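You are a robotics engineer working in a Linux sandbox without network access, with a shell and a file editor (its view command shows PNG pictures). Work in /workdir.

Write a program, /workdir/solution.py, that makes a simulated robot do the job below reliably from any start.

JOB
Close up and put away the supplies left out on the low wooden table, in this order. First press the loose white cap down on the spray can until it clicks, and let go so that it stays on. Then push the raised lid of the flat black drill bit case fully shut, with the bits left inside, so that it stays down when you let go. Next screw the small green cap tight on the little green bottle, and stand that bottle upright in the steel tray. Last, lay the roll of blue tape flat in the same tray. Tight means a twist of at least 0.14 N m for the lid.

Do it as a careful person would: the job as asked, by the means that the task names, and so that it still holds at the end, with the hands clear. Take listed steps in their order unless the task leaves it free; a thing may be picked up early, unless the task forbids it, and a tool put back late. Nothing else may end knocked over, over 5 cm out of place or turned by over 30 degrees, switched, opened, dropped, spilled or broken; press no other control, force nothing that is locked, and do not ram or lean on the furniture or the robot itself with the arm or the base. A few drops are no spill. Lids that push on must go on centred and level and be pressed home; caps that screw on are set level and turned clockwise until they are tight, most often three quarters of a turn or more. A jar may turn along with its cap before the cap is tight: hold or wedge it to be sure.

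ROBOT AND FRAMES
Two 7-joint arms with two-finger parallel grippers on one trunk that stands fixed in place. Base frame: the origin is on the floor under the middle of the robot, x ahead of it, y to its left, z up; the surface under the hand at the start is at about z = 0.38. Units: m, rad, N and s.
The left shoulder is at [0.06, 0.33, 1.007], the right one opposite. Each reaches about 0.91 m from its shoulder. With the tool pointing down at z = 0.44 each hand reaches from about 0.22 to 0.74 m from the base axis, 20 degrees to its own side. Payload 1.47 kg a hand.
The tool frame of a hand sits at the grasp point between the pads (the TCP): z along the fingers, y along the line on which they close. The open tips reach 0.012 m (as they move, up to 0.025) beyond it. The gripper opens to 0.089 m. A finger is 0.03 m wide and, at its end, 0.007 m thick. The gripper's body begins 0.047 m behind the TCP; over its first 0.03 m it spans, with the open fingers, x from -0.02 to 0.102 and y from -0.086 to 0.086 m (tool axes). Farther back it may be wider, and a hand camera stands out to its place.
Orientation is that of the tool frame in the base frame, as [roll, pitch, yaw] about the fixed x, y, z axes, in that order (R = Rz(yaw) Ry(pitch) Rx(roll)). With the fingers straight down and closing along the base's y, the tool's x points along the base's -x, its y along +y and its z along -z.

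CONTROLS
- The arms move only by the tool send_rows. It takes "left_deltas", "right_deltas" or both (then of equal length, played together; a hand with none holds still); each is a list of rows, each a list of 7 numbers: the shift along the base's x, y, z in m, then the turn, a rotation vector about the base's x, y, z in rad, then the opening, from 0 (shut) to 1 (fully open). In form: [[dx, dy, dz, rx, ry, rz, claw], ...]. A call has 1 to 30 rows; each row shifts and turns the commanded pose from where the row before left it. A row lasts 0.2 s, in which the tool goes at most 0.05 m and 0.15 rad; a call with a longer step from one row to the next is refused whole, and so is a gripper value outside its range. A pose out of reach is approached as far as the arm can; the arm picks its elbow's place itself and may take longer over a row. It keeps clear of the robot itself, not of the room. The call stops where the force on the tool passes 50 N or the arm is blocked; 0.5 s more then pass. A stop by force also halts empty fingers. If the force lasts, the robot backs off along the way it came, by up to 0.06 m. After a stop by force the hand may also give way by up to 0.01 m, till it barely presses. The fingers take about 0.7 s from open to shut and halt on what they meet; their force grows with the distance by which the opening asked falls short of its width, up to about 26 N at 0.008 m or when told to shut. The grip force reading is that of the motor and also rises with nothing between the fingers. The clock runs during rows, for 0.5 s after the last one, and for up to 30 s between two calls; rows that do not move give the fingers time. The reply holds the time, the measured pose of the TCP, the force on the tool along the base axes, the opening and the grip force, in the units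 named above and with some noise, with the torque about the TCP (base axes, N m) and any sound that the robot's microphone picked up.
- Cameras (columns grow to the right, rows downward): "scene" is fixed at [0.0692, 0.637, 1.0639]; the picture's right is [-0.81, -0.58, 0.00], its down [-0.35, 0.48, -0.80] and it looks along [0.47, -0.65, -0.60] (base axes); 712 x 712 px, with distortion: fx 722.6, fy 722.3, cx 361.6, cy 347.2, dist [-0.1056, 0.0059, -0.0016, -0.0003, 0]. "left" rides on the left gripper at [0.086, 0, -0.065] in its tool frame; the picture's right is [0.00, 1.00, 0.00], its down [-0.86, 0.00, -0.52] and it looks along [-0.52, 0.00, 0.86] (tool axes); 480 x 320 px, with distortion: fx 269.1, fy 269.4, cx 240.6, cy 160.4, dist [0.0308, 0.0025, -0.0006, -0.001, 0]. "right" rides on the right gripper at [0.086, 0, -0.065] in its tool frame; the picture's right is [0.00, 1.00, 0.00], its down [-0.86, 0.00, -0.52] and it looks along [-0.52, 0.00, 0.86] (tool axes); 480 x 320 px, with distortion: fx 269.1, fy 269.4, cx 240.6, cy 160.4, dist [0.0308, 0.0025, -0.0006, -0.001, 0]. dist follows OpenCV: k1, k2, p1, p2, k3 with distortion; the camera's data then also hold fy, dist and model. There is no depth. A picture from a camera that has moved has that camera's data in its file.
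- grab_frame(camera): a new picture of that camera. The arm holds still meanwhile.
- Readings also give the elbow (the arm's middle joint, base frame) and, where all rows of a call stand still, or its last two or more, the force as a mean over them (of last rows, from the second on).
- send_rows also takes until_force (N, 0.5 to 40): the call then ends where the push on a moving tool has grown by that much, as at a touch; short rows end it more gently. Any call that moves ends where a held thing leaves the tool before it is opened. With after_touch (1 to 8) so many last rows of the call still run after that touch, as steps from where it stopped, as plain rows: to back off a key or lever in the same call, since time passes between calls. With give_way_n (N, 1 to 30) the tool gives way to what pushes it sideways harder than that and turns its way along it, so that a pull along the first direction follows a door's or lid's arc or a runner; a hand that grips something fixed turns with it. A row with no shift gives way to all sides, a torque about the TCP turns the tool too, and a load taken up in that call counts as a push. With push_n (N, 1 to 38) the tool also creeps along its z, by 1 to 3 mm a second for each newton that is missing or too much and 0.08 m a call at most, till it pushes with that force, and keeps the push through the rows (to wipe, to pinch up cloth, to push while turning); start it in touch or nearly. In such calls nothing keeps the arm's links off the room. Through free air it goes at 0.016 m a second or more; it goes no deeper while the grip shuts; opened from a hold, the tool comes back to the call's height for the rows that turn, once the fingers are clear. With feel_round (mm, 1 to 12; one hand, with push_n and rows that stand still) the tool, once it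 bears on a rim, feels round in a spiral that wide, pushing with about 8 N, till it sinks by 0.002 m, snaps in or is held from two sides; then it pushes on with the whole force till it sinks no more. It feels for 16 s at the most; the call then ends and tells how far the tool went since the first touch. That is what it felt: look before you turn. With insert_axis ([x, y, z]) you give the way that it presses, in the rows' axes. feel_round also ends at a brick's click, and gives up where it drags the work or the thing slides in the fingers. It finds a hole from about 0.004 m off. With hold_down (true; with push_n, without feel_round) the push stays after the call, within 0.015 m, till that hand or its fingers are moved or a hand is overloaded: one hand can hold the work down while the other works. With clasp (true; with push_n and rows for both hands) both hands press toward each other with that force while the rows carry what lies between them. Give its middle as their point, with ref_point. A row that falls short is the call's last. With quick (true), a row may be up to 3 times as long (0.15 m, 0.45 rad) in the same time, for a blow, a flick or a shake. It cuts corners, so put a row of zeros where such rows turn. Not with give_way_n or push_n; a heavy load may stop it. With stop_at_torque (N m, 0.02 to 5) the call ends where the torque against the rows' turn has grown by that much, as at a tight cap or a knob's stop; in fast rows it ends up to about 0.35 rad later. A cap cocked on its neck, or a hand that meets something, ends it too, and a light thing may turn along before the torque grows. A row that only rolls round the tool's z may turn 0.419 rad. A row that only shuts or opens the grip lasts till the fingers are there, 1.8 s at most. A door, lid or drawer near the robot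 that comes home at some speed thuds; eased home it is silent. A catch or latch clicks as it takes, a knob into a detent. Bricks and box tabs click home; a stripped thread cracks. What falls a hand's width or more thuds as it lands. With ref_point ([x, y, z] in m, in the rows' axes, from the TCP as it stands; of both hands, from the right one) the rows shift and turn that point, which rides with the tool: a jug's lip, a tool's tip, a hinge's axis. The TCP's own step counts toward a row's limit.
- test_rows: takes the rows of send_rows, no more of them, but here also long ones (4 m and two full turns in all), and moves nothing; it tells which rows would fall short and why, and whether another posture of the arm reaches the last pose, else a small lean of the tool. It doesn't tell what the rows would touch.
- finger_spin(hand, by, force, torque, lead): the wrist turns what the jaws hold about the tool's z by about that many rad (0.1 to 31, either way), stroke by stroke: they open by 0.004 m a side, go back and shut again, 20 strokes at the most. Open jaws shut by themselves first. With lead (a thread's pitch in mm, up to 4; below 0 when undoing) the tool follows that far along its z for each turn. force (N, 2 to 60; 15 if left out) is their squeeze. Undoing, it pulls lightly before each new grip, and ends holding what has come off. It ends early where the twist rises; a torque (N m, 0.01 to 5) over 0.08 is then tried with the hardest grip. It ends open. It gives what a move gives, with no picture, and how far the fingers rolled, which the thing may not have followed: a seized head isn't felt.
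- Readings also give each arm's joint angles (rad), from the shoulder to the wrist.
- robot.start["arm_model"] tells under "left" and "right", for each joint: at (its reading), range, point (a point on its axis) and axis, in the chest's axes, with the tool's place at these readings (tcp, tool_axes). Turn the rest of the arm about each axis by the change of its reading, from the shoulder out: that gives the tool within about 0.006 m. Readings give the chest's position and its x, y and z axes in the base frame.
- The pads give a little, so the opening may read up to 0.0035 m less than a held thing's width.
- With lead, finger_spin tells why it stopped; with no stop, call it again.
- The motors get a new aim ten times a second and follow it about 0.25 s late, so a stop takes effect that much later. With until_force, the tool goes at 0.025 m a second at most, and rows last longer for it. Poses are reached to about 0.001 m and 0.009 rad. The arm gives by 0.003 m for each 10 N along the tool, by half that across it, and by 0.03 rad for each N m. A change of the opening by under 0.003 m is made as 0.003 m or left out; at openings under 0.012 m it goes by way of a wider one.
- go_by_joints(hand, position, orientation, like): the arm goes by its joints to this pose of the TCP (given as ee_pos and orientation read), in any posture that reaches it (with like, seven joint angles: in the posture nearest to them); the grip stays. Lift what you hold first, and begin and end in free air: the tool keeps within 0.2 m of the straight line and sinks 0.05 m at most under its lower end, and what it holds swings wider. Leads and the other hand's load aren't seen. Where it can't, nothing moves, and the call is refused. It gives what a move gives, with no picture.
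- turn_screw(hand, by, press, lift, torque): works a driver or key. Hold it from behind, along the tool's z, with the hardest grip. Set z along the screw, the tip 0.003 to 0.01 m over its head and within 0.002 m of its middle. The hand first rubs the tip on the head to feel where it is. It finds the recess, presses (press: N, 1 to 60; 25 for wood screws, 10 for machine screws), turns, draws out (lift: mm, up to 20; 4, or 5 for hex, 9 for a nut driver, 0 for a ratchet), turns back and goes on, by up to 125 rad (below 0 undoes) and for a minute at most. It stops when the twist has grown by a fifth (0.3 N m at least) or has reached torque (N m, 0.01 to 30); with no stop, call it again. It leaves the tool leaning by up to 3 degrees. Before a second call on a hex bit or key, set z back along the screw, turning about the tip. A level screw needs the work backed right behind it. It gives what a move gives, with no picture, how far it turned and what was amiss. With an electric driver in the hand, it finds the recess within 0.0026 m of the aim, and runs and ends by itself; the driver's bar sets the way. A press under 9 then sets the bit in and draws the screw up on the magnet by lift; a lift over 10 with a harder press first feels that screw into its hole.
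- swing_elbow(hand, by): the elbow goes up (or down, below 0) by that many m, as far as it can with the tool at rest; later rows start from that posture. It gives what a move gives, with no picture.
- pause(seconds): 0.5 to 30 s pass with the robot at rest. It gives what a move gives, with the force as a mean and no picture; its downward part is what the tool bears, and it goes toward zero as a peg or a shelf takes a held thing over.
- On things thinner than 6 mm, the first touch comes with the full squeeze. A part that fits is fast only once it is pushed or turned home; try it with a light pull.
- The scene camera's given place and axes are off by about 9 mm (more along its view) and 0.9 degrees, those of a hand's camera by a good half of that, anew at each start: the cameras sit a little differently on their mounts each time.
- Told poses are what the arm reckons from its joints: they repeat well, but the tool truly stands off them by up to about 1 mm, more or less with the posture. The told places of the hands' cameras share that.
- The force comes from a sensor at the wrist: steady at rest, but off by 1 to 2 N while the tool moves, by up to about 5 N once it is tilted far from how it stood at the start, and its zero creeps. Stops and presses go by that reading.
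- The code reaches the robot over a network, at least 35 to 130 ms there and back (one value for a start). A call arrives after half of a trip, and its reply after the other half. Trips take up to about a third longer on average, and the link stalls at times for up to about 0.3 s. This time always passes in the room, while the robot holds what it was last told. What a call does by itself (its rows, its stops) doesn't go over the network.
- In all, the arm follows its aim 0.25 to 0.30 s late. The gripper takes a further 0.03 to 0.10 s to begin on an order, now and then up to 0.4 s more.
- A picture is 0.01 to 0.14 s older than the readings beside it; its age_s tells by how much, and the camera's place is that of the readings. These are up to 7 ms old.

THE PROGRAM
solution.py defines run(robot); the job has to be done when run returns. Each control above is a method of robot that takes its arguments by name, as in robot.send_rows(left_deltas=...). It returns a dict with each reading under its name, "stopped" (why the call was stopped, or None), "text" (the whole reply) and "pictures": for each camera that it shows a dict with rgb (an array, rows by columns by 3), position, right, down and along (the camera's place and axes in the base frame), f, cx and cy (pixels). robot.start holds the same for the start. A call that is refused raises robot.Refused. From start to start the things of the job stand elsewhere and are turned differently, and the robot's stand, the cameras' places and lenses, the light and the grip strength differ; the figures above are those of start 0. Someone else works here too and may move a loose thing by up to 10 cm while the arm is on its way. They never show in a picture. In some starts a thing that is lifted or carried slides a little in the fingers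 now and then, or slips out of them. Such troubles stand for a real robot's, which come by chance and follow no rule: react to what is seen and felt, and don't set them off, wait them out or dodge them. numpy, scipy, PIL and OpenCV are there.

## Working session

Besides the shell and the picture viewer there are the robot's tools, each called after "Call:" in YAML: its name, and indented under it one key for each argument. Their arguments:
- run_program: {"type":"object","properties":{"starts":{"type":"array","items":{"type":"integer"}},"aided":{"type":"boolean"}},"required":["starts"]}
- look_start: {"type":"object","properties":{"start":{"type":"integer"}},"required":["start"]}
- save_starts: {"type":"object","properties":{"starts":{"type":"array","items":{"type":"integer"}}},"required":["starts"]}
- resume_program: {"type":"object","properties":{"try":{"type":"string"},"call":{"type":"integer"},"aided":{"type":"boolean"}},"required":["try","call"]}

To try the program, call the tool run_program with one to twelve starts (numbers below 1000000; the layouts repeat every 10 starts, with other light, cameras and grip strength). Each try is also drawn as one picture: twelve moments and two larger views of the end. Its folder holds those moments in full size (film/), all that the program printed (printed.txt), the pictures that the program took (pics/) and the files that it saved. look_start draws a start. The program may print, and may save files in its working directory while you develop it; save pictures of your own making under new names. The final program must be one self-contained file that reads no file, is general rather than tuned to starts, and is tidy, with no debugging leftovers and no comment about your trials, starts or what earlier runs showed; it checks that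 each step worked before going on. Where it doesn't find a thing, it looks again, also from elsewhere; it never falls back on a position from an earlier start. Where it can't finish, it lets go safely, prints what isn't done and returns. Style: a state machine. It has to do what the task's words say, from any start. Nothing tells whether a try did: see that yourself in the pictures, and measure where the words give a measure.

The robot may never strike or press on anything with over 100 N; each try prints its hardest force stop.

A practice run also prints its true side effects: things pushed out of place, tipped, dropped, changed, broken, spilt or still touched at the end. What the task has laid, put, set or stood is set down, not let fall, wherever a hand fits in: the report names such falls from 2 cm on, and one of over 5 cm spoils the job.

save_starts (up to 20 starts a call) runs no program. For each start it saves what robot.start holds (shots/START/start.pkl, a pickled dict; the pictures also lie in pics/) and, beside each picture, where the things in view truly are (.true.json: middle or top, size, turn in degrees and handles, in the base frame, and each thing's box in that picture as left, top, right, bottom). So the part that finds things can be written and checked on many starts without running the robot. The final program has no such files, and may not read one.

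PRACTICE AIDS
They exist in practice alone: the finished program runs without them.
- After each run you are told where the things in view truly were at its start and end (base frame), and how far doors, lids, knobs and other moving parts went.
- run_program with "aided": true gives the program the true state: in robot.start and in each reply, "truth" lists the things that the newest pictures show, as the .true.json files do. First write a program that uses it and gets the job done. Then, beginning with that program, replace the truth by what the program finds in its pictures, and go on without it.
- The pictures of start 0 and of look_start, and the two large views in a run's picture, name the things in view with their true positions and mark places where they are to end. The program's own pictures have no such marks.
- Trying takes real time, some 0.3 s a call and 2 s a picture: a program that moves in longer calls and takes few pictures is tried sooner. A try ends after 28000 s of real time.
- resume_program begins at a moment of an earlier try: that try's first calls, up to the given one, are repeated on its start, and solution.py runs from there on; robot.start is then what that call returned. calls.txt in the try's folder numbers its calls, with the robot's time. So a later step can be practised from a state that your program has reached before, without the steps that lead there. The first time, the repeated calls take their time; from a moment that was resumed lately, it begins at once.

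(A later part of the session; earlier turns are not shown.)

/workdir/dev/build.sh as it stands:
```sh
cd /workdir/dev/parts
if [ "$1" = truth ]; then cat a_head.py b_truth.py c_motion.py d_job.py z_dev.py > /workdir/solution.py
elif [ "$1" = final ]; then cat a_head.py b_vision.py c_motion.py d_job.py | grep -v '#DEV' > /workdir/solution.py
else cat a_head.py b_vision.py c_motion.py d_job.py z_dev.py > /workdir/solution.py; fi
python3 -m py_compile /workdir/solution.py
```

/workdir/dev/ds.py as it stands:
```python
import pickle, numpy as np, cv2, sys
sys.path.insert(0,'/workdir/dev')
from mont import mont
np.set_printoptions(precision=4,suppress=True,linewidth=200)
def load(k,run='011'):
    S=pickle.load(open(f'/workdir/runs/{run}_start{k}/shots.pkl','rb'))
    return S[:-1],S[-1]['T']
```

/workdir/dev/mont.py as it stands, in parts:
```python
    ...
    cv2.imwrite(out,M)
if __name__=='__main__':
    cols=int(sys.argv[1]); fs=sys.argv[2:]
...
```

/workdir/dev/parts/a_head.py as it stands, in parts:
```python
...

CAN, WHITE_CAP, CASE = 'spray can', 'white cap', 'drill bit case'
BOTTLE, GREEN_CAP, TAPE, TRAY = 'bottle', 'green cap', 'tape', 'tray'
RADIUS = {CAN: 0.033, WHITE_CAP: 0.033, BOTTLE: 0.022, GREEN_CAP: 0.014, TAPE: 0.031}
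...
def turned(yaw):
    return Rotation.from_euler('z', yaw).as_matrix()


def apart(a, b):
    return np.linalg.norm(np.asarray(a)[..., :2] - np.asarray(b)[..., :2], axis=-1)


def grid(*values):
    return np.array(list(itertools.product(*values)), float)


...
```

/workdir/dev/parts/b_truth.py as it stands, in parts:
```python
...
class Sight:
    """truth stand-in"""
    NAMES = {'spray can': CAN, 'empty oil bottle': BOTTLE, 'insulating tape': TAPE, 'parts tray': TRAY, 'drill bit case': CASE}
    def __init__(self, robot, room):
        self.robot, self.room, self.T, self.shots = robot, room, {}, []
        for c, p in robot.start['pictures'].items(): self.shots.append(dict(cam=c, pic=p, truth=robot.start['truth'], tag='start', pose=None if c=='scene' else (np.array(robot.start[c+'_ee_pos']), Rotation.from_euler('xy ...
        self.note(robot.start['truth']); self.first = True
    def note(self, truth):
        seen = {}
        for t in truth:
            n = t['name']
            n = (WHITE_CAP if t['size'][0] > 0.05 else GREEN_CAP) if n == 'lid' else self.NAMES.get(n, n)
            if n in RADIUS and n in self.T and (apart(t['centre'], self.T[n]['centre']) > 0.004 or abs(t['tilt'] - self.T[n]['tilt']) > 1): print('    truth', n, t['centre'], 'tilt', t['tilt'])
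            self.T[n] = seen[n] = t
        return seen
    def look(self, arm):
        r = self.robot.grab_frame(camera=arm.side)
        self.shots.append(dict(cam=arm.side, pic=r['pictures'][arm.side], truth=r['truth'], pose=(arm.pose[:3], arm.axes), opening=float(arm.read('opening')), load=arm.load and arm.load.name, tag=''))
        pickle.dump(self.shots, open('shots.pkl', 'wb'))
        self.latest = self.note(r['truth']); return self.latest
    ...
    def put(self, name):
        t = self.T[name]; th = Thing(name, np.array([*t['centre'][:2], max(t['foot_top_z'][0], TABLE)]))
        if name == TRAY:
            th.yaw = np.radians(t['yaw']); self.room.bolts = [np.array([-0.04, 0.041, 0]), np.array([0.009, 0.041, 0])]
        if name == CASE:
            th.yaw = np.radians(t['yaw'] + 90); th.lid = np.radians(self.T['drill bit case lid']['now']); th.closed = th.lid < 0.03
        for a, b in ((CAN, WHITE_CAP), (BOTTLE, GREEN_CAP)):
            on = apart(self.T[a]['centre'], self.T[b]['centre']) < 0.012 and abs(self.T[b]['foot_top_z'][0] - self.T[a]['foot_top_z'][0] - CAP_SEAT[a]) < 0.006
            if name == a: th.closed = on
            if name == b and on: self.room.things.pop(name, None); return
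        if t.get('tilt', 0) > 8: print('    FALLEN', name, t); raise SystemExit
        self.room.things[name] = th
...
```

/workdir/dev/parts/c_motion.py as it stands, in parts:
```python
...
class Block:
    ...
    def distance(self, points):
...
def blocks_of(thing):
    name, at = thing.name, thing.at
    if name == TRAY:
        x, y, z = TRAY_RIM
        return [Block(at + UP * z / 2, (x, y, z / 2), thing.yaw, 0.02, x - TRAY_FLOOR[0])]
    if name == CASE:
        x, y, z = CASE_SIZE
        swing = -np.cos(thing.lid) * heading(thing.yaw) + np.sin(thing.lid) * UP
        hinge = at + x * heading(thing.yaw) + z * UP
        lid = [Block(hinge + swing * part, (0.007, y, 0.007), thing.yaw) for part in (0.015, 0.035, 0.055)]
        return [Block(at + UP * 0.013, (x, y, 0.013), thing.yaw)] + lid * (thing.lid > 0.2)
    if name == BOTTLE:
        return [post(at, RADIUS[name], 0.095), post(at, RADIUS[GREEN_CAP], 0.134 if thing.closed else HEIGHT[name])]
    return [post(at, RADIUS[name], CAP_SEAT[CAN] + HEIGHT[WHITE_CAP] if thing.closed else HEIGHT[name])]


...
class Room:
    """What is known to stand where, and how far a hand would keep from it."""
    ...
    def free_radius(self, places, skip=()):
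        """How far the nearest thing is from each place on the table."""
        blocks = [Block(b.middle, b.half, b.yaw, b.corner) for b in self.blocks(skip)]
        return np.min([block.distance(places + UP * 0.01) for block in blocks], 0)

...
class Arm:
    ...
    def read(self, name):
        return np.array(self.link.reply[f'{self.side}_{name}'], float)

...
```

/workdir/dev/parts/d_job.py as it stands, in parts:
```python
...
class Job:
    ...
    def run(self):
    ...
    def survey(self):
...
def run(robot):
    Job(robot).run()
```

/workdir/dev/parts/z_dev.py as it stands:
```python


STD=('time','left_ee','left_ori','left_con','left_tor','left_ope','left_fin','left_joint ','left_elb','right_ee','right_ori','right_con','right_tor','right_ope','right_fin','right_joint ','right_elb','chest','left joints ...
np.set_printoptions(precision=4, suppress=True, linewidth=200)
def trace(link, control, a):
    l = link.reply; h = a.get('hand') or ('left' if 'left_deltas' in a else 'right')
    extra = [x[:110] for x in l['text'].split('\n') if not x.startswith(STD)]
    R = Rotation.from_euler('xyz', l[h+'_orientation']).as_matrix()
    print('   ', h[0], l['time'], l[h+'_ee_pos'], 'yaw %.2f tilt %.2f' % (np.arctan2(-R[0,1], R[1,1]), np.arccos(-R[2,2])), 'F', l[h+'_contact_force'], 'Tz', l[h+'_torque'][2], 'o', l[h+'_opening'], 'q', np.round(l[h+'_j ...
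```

```bash
cd /workdir/dev; sed -i 's/ + lid \* (thing.lid > 0.2)/ + (lid if thing.lid > 0.2 else [])/' parts/c_motion.py; cat > mock.py <<'E'
"""kinematic mock for planner tests"""
import numpy as np, pickle, sys, io, contextlib, copy, time, importlib.util, os
from scipy.spatial.transform import Rotation as Rot
sys.path.insert(0,'/workdir/dev')
src=''.join(open('/workdir/dev/parts/'+f).read() for f in('a_head.py','b_truth.py','c_motion.py','d_job.py','z_dev.py')).replace("pickle.dump(self.shots, open('shots.pkl', 'wb'))","pass")
open('/tmp/mocksol.py','w').write(src) if __name__=='__main__' else None
sys.path.insert(0,'/tmp'); import mocksol as S
from ds import load
A=-0.579; n=np.array([np.cos(A),np.sin(A)]); t=np.array([-n[1],n[0]])
LAY=[load(k) for k in range(10)]
LAY=[(T,{s['cam']:s['pose'] for s in Sh if s['tag']=='start'}) for Sh,T in LAY]
SIZE={'spray can':(.033,.179),'wcap':(.033,.051),'empty oil bottle':(.022,.128),'gcap':(.014,.016),'insulating tape':(.031,.019)}
class Refused(Exception): pass
def layout(seed):
    rng=np.random.default_rng(seed); T,poses=copy.deepcopy(LAY[seed%10])
    if seed<10: return T,poses
    piv=np.array(T['drill bit case lid']['pivot'][:2]); wall=0.614+(piv-[0.538,0.06])@n
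    def put(nm,s,d): T[nm]['centre'][:2]=list(n*(wall-d)+t*(piv@t+s))
    def ok():
        r=S.Room(); sg=S.Sight.__new__(S.Sight); sg.room=r; sg.T={}; sg.first=False; sg.note(list(T.values())); sg.survey([])
        for nm in (S.CAN,S.WHITE_CAP,S.BOTTLE,S.GREEN_CAP,S.TAPE):
            p=r.things[nm].at
            if r.free_radius(p[None],[nm])[0]<S.RADIUS[nm]+0.015: return False
            if not(0.055<wall-p[:2]@n<0.40 and (p[:2]-piv)@t<0.23): return False
        tr=r.things[S.TRAY]; pts=tr.at+S.grid([-.08,-.04,0,.04,.08],[-.055,0,.055],[0])@S.turned(tr.yaw).T
        return r.free_radius(pts,[S.TRAY]).min()>-0.012 and min(b.distance(pts+[0,0,.01]).min() for b in S.blocks_of(r.things[S.CASE]))>0.01 and 0.1<wall-tr.at[:2]@n<0.40
    T0=copy.deepcopy(T)
    while True:
        T.update(copy.deepcopy(T0))
        if seed%20<10:
            put('spray can',rng.uniform(-.43,-.03),rng.uniform(.06,.21)); put('empty oil bottle',rng.uniform(.03,.23),rng.uniform(.06,.17))
            put('insulating tape',rng.uniform(-.08,.06),rng.uniform(.29,.39)); put('parts tray',rng.uniform(-.23,-.1),rng.uniform(.19,.39)); T['parts tray']['yaw']=rng.uniform(-180,180)
        else:
            nm=rng.choice(list(SIZE)+['parts tray']); a=rng.uniform(0,6.28); T[nm]['centre'][:2]=list(np.array(T[nm]['centre'][:2])+rng.uniform(.04,.1)*np.array([np.cos(a),np.sin(a)]))
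        with contextlib.redirect_stdout(io.StringIO()):
            if ok(): return T,poses
class Mock:
    Refused=Refused
    def __init__(s,seed):
        s.T,poses=layout(seed); s.cmd={h:[np.array(poses[h][0]),poses[h][1]] for h in('left','right')}; s.open={h:.0888 for h in s.cmd}; s.held={h:None for h in s.cmd}; s.t=0; s.calls=0
        s.thread=0; s.twist=0; s.F={h:0 for h in s.cmd}; s.pen={h:0 for h in s.cmd}; s.snapped=False
        s.start=s.reply(); s.start['truth']=s.truth(); s.start['pictures']={}
    def truth(s): return copy.deepcopy(list(s.T.values()))
    def reply(s,text='',stopped=None):
        r=dict(text=text,stopped=stopped,time=round(s.t,1))
        for h,(p,R) in s.cmd.items():
            r.update({h+'_ee_pos':(p+[0,0,s.pen[h]]).round(4).tolist(),h+'_orientation':Rot.from_matrix(R).as_euler('xyz').round(3).tolist(),h+'_contact_force':[0,0,s.pen[h]*1700],h+'_torque':[0,0,s.twist],h+'_opening':s.open[h],h+'_joint angles':[0]*7})
        return r
    def grab_frame(s,camera): return dict(pictures={camera:None},truth=s.truth())
    def test_rows(s,**k): return dict(text='ok')
    def foot(s,nm): return np.array([*s.T[nm]['centre'][:2],s.T[nm]['foot_top_z'][0]])
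    def setfoot(s,nm,f):
        H=SIZE[nm][1]; s.T[nm]['centre']=[f[0],f[1],f[2]+H/2]; s.T[nm]['foot_top_z']=[f[2],f[2]+H]
    def support(s,nm,f):
        if nm=='wcap' and S.apart(f,s.foot('spray can'))<.01: return .527
        if nm=='gcap' and S.apart(f,s.foot('empty oil bottle'))<.01: return .498
        return .384 if S.apart(f,s.T['parts tray']['centre'])<.06 else .38
    def send_rows(s,until_force=None,stop_at_torque=None,push_n=None,feel_round=None,**k):
        (key,rows),=k.items(); h=key[:-7]; s.calls+=1; s.t+=.5; text=''
        for r in rows:
            assert np.linalg.norm(r[:3])<=.05 and np.linalg.norm(r[3:6])<=.15 and 0<=r[6]<=1,r
            s.t+=.2; p,R=s.cmd[h]; p=p+r[:3]; R=Rot.from_rotvec(r[3:6]).as_matrix()@R; s.cmd[h]=[p,R]; w=r[6]*.0888
            if s.held[h] and w>s.open[h]: s.held[h]=None; s.twist=0
            if not s.held[h]:
                s.open[h]=w
                if w==0:
                    for nm,(rad,H) in SIZE.items():
                        f=s.foot(nm); tip=p+.018*R[:,2]
                        if S.apart(tip,f)<.012 and f[2]<tip[2]<f[2]+H:
                            s.held[h]=(nm,(f-p)@R); s.open[h]=.022 if nm=='empty oil bottle' and tip[2]-f[2]>.1 else 2*rad
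                            if nm=='empty oil bottle' and tip[2]-f[2]>.1 and s.thread>0: s.open[h]=.028
                            if nm=='empty oil bottle' or nm=='gcap' and s.thread>0 and s.held['right']: 
                                if s.thread>0 and h=='left' and s.held['right']: continue
                            if nm=='gcap' and s.thread>0 and not s.held['right']: s.held[h]=('empty oil bottle',(s.foot('empty oil bottle')-p)@R)
                    if s.held['right'] and h=='left' and S.apart(p,s.foot('gcap'))<.005 and s.foot('gcap')[2]>.49: s.held[h]=('gcap',(s.foot('gcap')-p)@R); s.open[h]=.028
            pen=0
            if s.held[h]:
                nm,off=s.held[h]; f=p+R@off; z=s.support(nm,f); pen=max(0,z-f[2]); f[2]+=pen
                if nm=='gcap' and z>.49 and f[2]<.5 and r[5]<-.02:
                    s.thread-=r[5]; s.twist=max(0,(s.thread-4.1)*.4); pen=0
                    if stop_at_torque and s.twist>stop_at_torque: return s.reply('stopped','torque')
                if nm=='empty oil bottle' and s.thread>0: s.setfoot('gcap',f+[0,0,.116])
                s.setfoot(nm,f)
                if nm=='wcap' and z>.5 and pen>.007 and not s.snapped: s.snapped=True; text='heard: snap'
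            elif w==0 and S.apart(p,s.T['drill bit case']['centre'])<.065:
                low=p[2]+.0243*R[2,2]-.015*abs(R[2,0]); pen=max(0,.4055-low)
                if pen: s.T['drill bit case lid']['now']=0
            s.pen[h]=pen
            if pen and until_force: s.cmd[h][0]=p+[0,0,pen]; s.pen[h]=0; return s.reply('stopped','force')
        return s.reply(text)
def one(seed):
    o=io.StringIO(); t0=time.process_time()
    with contextlib.redirect_stdout(o):
        m=Mock(seed)
        try: S.run(m)
        except BaseException:
            import traceback; print(traceback.format_exc())
    txt=o.getvalue(); open(f'/tmp/mock{seed}.txt','w').write(txt)
    L=txt.split('\n'); costs=[l.split('cost')[1].split()[0] for l in L if ' cost ' in l]
    return f"{seed} {'DONE' if 'job is done' in txt else 'FAIL'} t={m.t:.0f} calls={m.calls} cpu={time.process_time()-t0:.0f} {' '.join(costs)} "+' | '.join(l.strip() for l in L if 'setback' in l)[:200]+(txt[-500:] if 'Traceback' in txt else '')
if __name__=='__main__':
    from multiprocessing import Pool
    with Pool(2) as p:
        for r in p.imap(one,range(int(sys.argv[1]),int(sys.argv[2]))): print(r,flush=True)
E
export OMP_NUM_THREADS=1; timeout 500 python3 mock.py 4 6
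```

```text
4 DONE t=192 calls=133 cpu=5 1.72 1.10 0.62 1.17 1.59 1.27 1.17 0.65 0.00 11.41 11.12 8.12 7.85 
5 DONE t=194 calls=141 cpu=5 0.97 0.54 1.92 1.75 1.27 0.95 1.75 0.66 0.00 11.03 10.84 7.94 7.11 
```

```bash
cd /workdir/dev; sh build.sh truth; export OMP_NUM_THREADS=1; timeout 550 python3 mock.py 0 60 | cut -c1-260
```

```text
0 DONE t=207 calls=140 cpu=4 1.02 0.67 0.56 0.81 1.24 0.89 0.81 0.61 0.00 10.83 10.96 7.61 7.11 
1 DONE t=210 calls=140 cpu=5 1.24 0.71 0.53 1.25 2.21 1.12 1.25 0.66 0.00 10.95 10.73 8.00 7.83 
2 DONE t=198 calls=142 cpu=4 0.63 0.16 0.61 1.34 1.87 1.47 1.34 0.75 0.00 10.78 10.56 7.48 7.01 
3 DONE t=200 calls=139 cpu=6 0.76 0.97 0.99 1.01 1.01 0.46 0.52 1.09 1.13 0.75 1.09 0.69 0.00 11.32 11.13 8.46 8.56 
4 DONE t=192 calls=133 cpu=5 1.72 1.10 0.62 1.17 1.59 1.27 1.17 0.65 0.00 11.41 11.12 8.12 7.85 
5 DONE t=194 calls=141 cpu=5 0.97 0.54 1.92 1.75 1.27 0.95 1.75 0.66 0.00 11.03 10.84 7.94 7.11 
6 DONE t=211 calls=141 cpu=4 0.90 0.25 0.74 2.86 1.59 1.17 2.86 0.65 0.00 11.18 11.09 8.05 7.60 
7 DONE t=192 calls=140 cpu=5 0.87 0.90 0.53 0.34 1.32 2.59 1.71 1.32 0.65 0.00 10.72 10.50 7.89 7.11 
8 DONE t=198 calls=141 cpu=3 1.19 0.78 1.28 3.10 2.73 2.05 3.10 1.03 0.00 11.08 10.93 7.64 7.43 
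9 DONE t=192 calls=135 cpu=4 1.23 0.78 0.52 1.15 1.33 0.92 1.15 0.67 0.00 10.95 10.78 7.52 7.22 
10 DONE t=207 calls=141 cpu=4 1.27 0.74 0.56 0.82 1.14 0.79 0.82 0.61 0.00 10.83 10.96 7.61 7.11 
11 DONE t=195 calls=137 cpu=4 0.94 0.33 0.57 2.22 2.10 0.99 2.22 0.70 0.00 10.91 10.74 7.79 7.10 
12 DONE t=198 calls=142 cpu=4 0.63 0.16 0.65 1.34 1.81 1.47 1.34 0.75 0.00 10.78 10.56 7.47 7.01 
13 DONE t=203 calls=141 cpu=5 0.74 0.79 0.79 0.85 0.25 0.42 0.77 1.10 0.71 0.77 0.67 0.00 14.81 14.74 11.03 11.17 
14 DONE t=194 calls=137 cpu=5 0.72 0.25 0.81 2.45 1.19 0.88 2.45 0.71 0.00 11.36 11.18 8.02 7.84 
15 DONE t=220 calls=151 cpu=5 1.01 1.14 0.58 1.89 2.70 1.76 1.53 2.70 0.69 0.00 11.37 11.01 7.70 7.84 
16 DONE t=211 calls=141 cpu=4 0.90 0.25 0.74 2.86 1.59 1.17 2.86 0.65 0.00 11.18 11.09 8.05 7.60 
17 DONE t=192 calls=140 cpu=5 0.87 0.90 0.53 0.34 1.32 2.59 1.71 1.32 0.65 0.00 10.72 10.50 7.27 7.07 
18 DONE t=194 calls=139 cpu=3 1.76 0.67 1.28 2.33 1.96 1.27 2.33 1.03 0.00 11.19 11.05 7.71 7.56 
19 DONE t=192 calls=135 cpu=4 1.23 0.78 0.52 1.15 1.33 0.92 1.15 0.86 0.00 10.95 10.78 7.52 7.22 
20 DONE t=177 calls=121 cpu=4 1.44 0.53 2.83 3.00 3.00 0.69 0.00 10.95 10.66 7.57 7.74 
21 DONE t=211 calls=142 cpu=4 1.10 0.45 1.96 3.18 1.78 1.38 3.18 0.70 0.00 12.00 11.79 8.96 8.44 
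22 DONE t=195 calls=141 cpu=4 0.45 0.18 0.61 1.03 2.02 1.61 1.03 0.78 0.00 11.07 10.91 7.41 7.10 
23 DONE t=189 calls=135 cpu=5 0.72 0.83 0.19 0.76 1.73 1.11 0.74 1.73 0.64 0.00 11.42 11.18 7.89 7.89 
24 DONE t=193 calls=136 cpu=4 0.71 0.23 0.90 2.30 2.40 1.92 2.30 0.71 0.00 11.48 11.28 10.44 8.24 
25 DONE t=177 calls=124 cpu=5 1.33 1.02 1.40 4.68 4.68 0.67 0.00 11.27 10.83 8.97 7.95 
26 DONE t=196 calls=139 cpu=5 1.56 0.31 0.54 2.27 1.77 1.18 2.27 0.67 0.00 11.46 11.13 7.77 7.48 
27 DONE t=194 calls=141 cpu=4 0.90 0.21 0.45 5.05 2.06 1.48 5.05 0.61 0.00 11.04 11.03 8.02 7.51 
28 DONE t=200 calls=142 cpu=3 1.39 0.69 0.76 2.18 1.63 1.12 2.18 1.03 0.00 13.19 13.00 9.87 9.66 
29 DONE t=213 calls=142 cpu=4 1.08 0.46 0.57 0.96 1.56 1.02 0.96 0.63 0.00 10.83 10.95 8.52 7.51 
30 DONE t=209 calls=141 cpu=4 1.01 0.35 0.56 0.81 1.23 0.88 0.81 0.61 0.00 10.83 10.96 7.61 7.11 
31 DONE t=210 calls=140 cpu=5 1.24 0.71 0.53 1.25 2.21 1.12 1.25 0.66 0.00 10.95 10.73 7.84 7.09 
32 DONE t=196 calls=138 cpu=5 1.35 0.16 0.61 1.39 0.98 0.57 1.39 0.75 0.00 10.78 10.55 7.42 7.65 
33 DONE t=190 calls=136 cpu=5 1.01 1.33 0.25 0.41 1.11 1.17 0.80 1.11 0.69 0.00 11.32 11.13 8.47 8.57 
34 DONE t=191 calls=133 cpu=5 1.63 1.01 0.62 1.11 1.76 1.43 1.11 0.65 0.00 11.34 11.11 8.12 7.85 
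35 DONE t=195 calls=141 cpu=5 0.97 0.54 1.65 1.75 1.59 1.23 1.75 0.66 0.00 11.03 10.84 7.94 7.11 
36 DONE t=210 calls=141 cpu=5 0.90 0.25 0.74 2.86 1.22 1.04 2.86 0.65 0.00 11.18 11.09 8.06 7.60 
37 DONE t=192 calls=139 cpu=4 0.92 0.58 0.34 0.94 2.04 1.15 0.94 0.64 0.00 10.72 10.50 7.89 7.10 
38 DONE t=196 calls=140 cpu=3 1.19 0.78 1.42 3.10 2.58 1.90 3.11 1.03 0.00 11.08 10.93 7.63 7.42 
39 DONE t=192 calls=135 cpu=5 1.23 0.78 0.52 1.15 1.42 1.05 1.15 0.67 0.00 10.95 10.78 7.52 7.22 
40 DONE t=179 calls=125 cpu=4 1.65 0.98 2.75 4.94 4.94 0.63 0.00 11.14 10.85 9.20 7.41 
41 DONE t=211 calls=142 cpu=5 1.30 1.41 0.33 0.53 2.99 1.81 1.43 2.99 0.66 0.00 11.17 11.05 7.93 7.96 
42 DONE t=195 calls=138 cpu=5 0.39 0.16 1.76 1.92 1.99 1.63 1.92 0.80 0.00 11.57 11.35 7.81 7.49 
43 DONE t=196 calls=139 cpu=6 1.01 0.52 0.36 1.46 1.23 0.93 1.46 0.69 0.00 11.61 11.39 8.32 8.23 
44 DONE t=197 calls=139 cpu=5 1.33 0.19 0.50 2.48 1.67 1.19 2.48 0.63 0.00 11.17 11.24 8.38 7.66 
45 DONE t=199 calls=142 cpu=6 0.62 0.68 0.70 0.73 0.28 0.49 2.90 0.88 0.61 2.90 0.71 0.00 12.43 12.25 9.60 8.99 
46 DONE t=196 calls=127 cpu=5 1.19 0.60 1.67 3.96 3.96 0.69 0.00 11.92 11.43 8.21 8.06 
47 DONE t=199 calls=142 cpu=5 1.03 1.34 0.34 0.49 2.19 1.30 0.89 2.19 0.68 0.00 11.29 11.09 7.90 7.69 
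48 DONE t=200 calls=144 cpu=3 1.44 0.33 0.66 3.09 1.56 1.23 3.09 1.02 0.00 10.69 10.58 7.41 7.18 
49 DONE t=198 calls=138 cpu=4 1.02 0.46 0.63 1.03 1.34 0.83 1.03 0.67 0.00 12.51 12.29 8.16 7.84 
50 DONE t=207 calls=140 cpu=5 1.02 0.67 0.56 0.81 1.24 0.89 0.81 0.61 0.00 10.83 10.96 7.65 7.15 
51 DONE t=211 calls=141 cpu=5 1.24 0.71 0.75 1.25 1.37 0.97 1.25 0.66 0.00 10.95 10.73 8.01 7.84 
52 DONE t=194 calls=141 cpu=4 0.79 0.23 0.61 1.33 1.60 1.19 1.33 0.75 0.00 10.78 10.56 7.47 7.01 
53 DONE t=215 calls=142 cpu=7 0.76 0.97 0.99 1.01 1.01 0.46 0.52 1.40 1.01 0.63 1.41 0.69 0.00 11.32 11.13 8.55 8.18 
54 DONE t=197 calls=136 cpu=4 1.63 1.43 0.63 1.16 1.65 1.31 1.16 0.65 0.00 11.38 11.12 8.12 7.84 
55 DONE t=194 calls=141 cpu=5 0.93 0.97 0.54 1.87 4.09 1.85 1.49 4.09 0.58 0.00 11.14 11.01 7.93 7.41 
56 DONE t=194 calls=140 cpu=4 0.90 0.25 0.63 3.12 1.53 1.14 3.12 0.65 0.00 11.02 10.87 8.52 7.30 
57 DONE t=195 calls=144 cpu=5 1.10 1.34 0.31 0.38 2.22 2.50 1.63 2.22 0.61 0.00 10.72 10.54 7.89 7.11 
58 DONE t=214 calls=154 cpu=4 1.19 0.78 1.28 1.08 0.64 3.71 2.73 2.05 3.70 1.84 0.00 11.08 10.93 7.63 7.42 
59 DONE t=192 calls=135 cpu=5 1.23 0.78 0.52 1.15 1.33 0.92 1.15 0.67 0.00 10.95 10.78 7.51 7.21 
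```

Call:
run_program:
  starts: [5]
  aided: true

```text
start 5: the program ran to its end; ended at 292 s after 239 calls; force stops 1, the hardest at 57 N; side effects: none; picture: runs/014_start5/film.png
truly, at the start (base frame, m): spray can middle [0.597, -0.023, 0.469], turned -78.0 degrees; drill bit case lid middle [0.545, 0.06, 0.428], turned to 100.0 degrees (shut 0.0, open 120.0); empty oil bottle middle [0.656, 0.16, 0.444], turned 107.0 degrees; bolt dish top [0.356, 0.036, 0.384], turned 92.0 degrees; insulating tape middle [0.43, 0.17, 0.389], turned -90.0 degrees; lid middle [0.28, -0.12, 0.406], turned -90.0 degrees; box bolt middle [0.317, -0.006, 0.39], turned 57.0 degrees; parts tray middle [0.356, 0.036, 0.392], turned 92.0 degrees; lid middle [0.57, 0.3, 0.388], turned -90.0 degrees; drill bit case middle [0.51, 0.06, 0.39], turned -90.0 degrees; drill bit middle [0.524, 0.06, 0.387], turned -90.0 degrees; drill bit middle [0.51, 0.065, 0.387], turned -90.0 degrees; job sheet middle [0.556, 0.185, 0.381], its own corners [[0.511, 0.264, 0.38], [0.466, 0.169, 0.381], [0.601, 0.107, 0.38], [0.645, 0.202, 0.38]], 100% lying open; box bolt middle [0.314, 0.044, 0.39], turned 57.0 degrees; drill bit middle [0.496, 0.07, 0.387], turned -90.0 degrees
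truly, at the end (base frame, m): spray can middle [0.598, -0.023, 0.469], turned -78.0 degrees; drill bit case lid middle [0.512, 0.058, 0.403], turned to -0.0 degrees (shut 0.0, open 120.0); empty oil bottle middle [0.367, -0.007, 0.448], turned 142.0 degrees; bolt dish top [0.356, 0.036, 0.384], turned 92.0 degrees; insulating tape middle [0.355, 0.071, 0.393], turned -90.0 degrees; lid middle [0.367, -0.007, 0.508], turned 36.0 degrees; lid middle [0.598, -0.023, 0.553], turned -133.0 degrees
truly, parts that move: drill bit case lid turns from 0 (shut) to 120 (open) degrees: 100 at the start, -0 to 100 on the way, -0 at the end
[0.3, 1.3, -0.1, 1.8, 1.8, 0.7, 0.1] stops so far: 1, the hardest at 57 N
    l 272.6 [0.3562, 0.0789, 0.4529] yaw -1.63 tilt 0.60 F [-0.9, -0.6, 0.1] Tz 0.08 o 0.0616 q [0.5, 1.3, 0.0, 1.9, 2.1, 0.6, -0.1] stops so far: 1, the hardest at 57 N
    l 273.4 [0.356, 0.0789, 0.4526] yaw -1.63 tilt 0.60 F [-1.1, -0.5, 0.1] Tz 0.09 o 0.0616 q [0.5, 1.3, 0.0, 1.9, 2.1, 0.6, -0.1] stops so far: 1, the hardest at 57 N
    truth tape [0.355, 0.071, 0.434] tilt 0
    in hand tape change [-0.0002 -0.0005 -0.0001] tilt 0
    l 274.2 [0.3548, 0.0785, 0.4525] yaw -1.63 tilt 0.60 F [-1.1, -0.8, 0.2] Tz 0.09 o 0.0616 q [0.5, 1.3, 0.0, 1.9, 2.1, 0.6, -0.1] stops so far: 1, the hardest at 57 N
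    l 275.0 [0.3549, 0.0786, 0.4525] yaw -1.63 tilt 0.60 F [-1.1, -0.6, 0.1] Tz 0.09 o 0.0616 q [0.5, 1.3, 0.0, 1.9, 2.1, 0.6, -0.1] stops so far: 1, the hardest at 57 N
    l 277.6 [0.3558, 0.0784, 0.4123] yaw -1.63 tilt 0.60 F [-1.0, -0.4, 0.8] Tz 0.07 o 0.0616 q [0.5, 1.4, 0.0, 1.8, 2.1, 0.6, -0.1] stops so far: 1, the hardest at 57 N stopped in row 10 (left hand): the force on the tool changed by as much as was asked; the commanded pose now l
    l 278.6 [0.3557, 0.0789, 0.4123] yaw -1.63 tilt 0.60 F [-0.9, -0.3, 0.4] Tz 0.07 o 0.0686 q [0.5, 1.4, 0.0, 1.8, 2.1, 0.6, -0.1] left_mean force: [-0.95, -0.3, 0.48] right_mean force: [-0.3, -0.12, 0.2] stops so far: 1, the hardest at 57 N
    l 279.7 [0.3548, 0.0788, 0.4825] yaw -1.63 tilt 0.60 F [-0.7, -0.7, -0.2] Tz 0.06 o 0.0686 q [0.4, 1.2, 0.1, 2.0, 2.1, 0.6, -0.1] stops so far: 1, the hardest at 57 N
    l 280.7 [0.3548, 0.0796, 0.4825] yaw -1.63 tilt 0.60 F [-1.0, -0.5, 0.3] Tz 0.08 o 0.0889 q [0.4, 1.2, 0.1, 2.0, 2.1, 0.6, -0.1] left_mean force: [-0.95, -0.47, 0.27] right_mean force: [-0.39, -0.12, 0.21] stops so far: 1, the hardest at 57 N
check
    l 282.3 [0.3551, 0.0791, 0.6406] yaw -1.63 tilt 0.60 F [-0.9, -0.4, 0.8] Tz 0.08 o 0.0889 q [0.4, 0.6, 0.2, 2.4, 1.9, 0.5, 0.2] stops so far: 1, the hardest at 57 N
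    l 287.3 [0.3773, 0.2928, 0.7279] yaw 2.08 tilt 0.23 F [-0.1, 0.4, -0.7] Tz 0.0 o 0.0889 q [0.5, 0.2, -0.3, 2.7, -0.3, 0.5, -0.6] stops so far: 1, the hardest at 57 N
    l 290.6 [0.39, 0.4191, 0.7802] yaw 0.56 tilt 0.00 F [-0.2, -0.2, -0.7] Tz 0.0 o 0.0889 q [0.1, -0.0, -0.4, 2.7, -0.0, 0.5, -2.8] stops so far: 1, the hardest at 57 N
    l 291.4 [0.3901, 0.4191, 0.7803] yaw 0.57 tilt 0.00 F [-0.2, -0.2, -0.6] Tz 0.0 o 0.0889 q [0.1, -0.0, -0.4, 2.7, -0.0, 0.4, -2.8] stops so far: 1, the hardest at 57 N
the job is done
```

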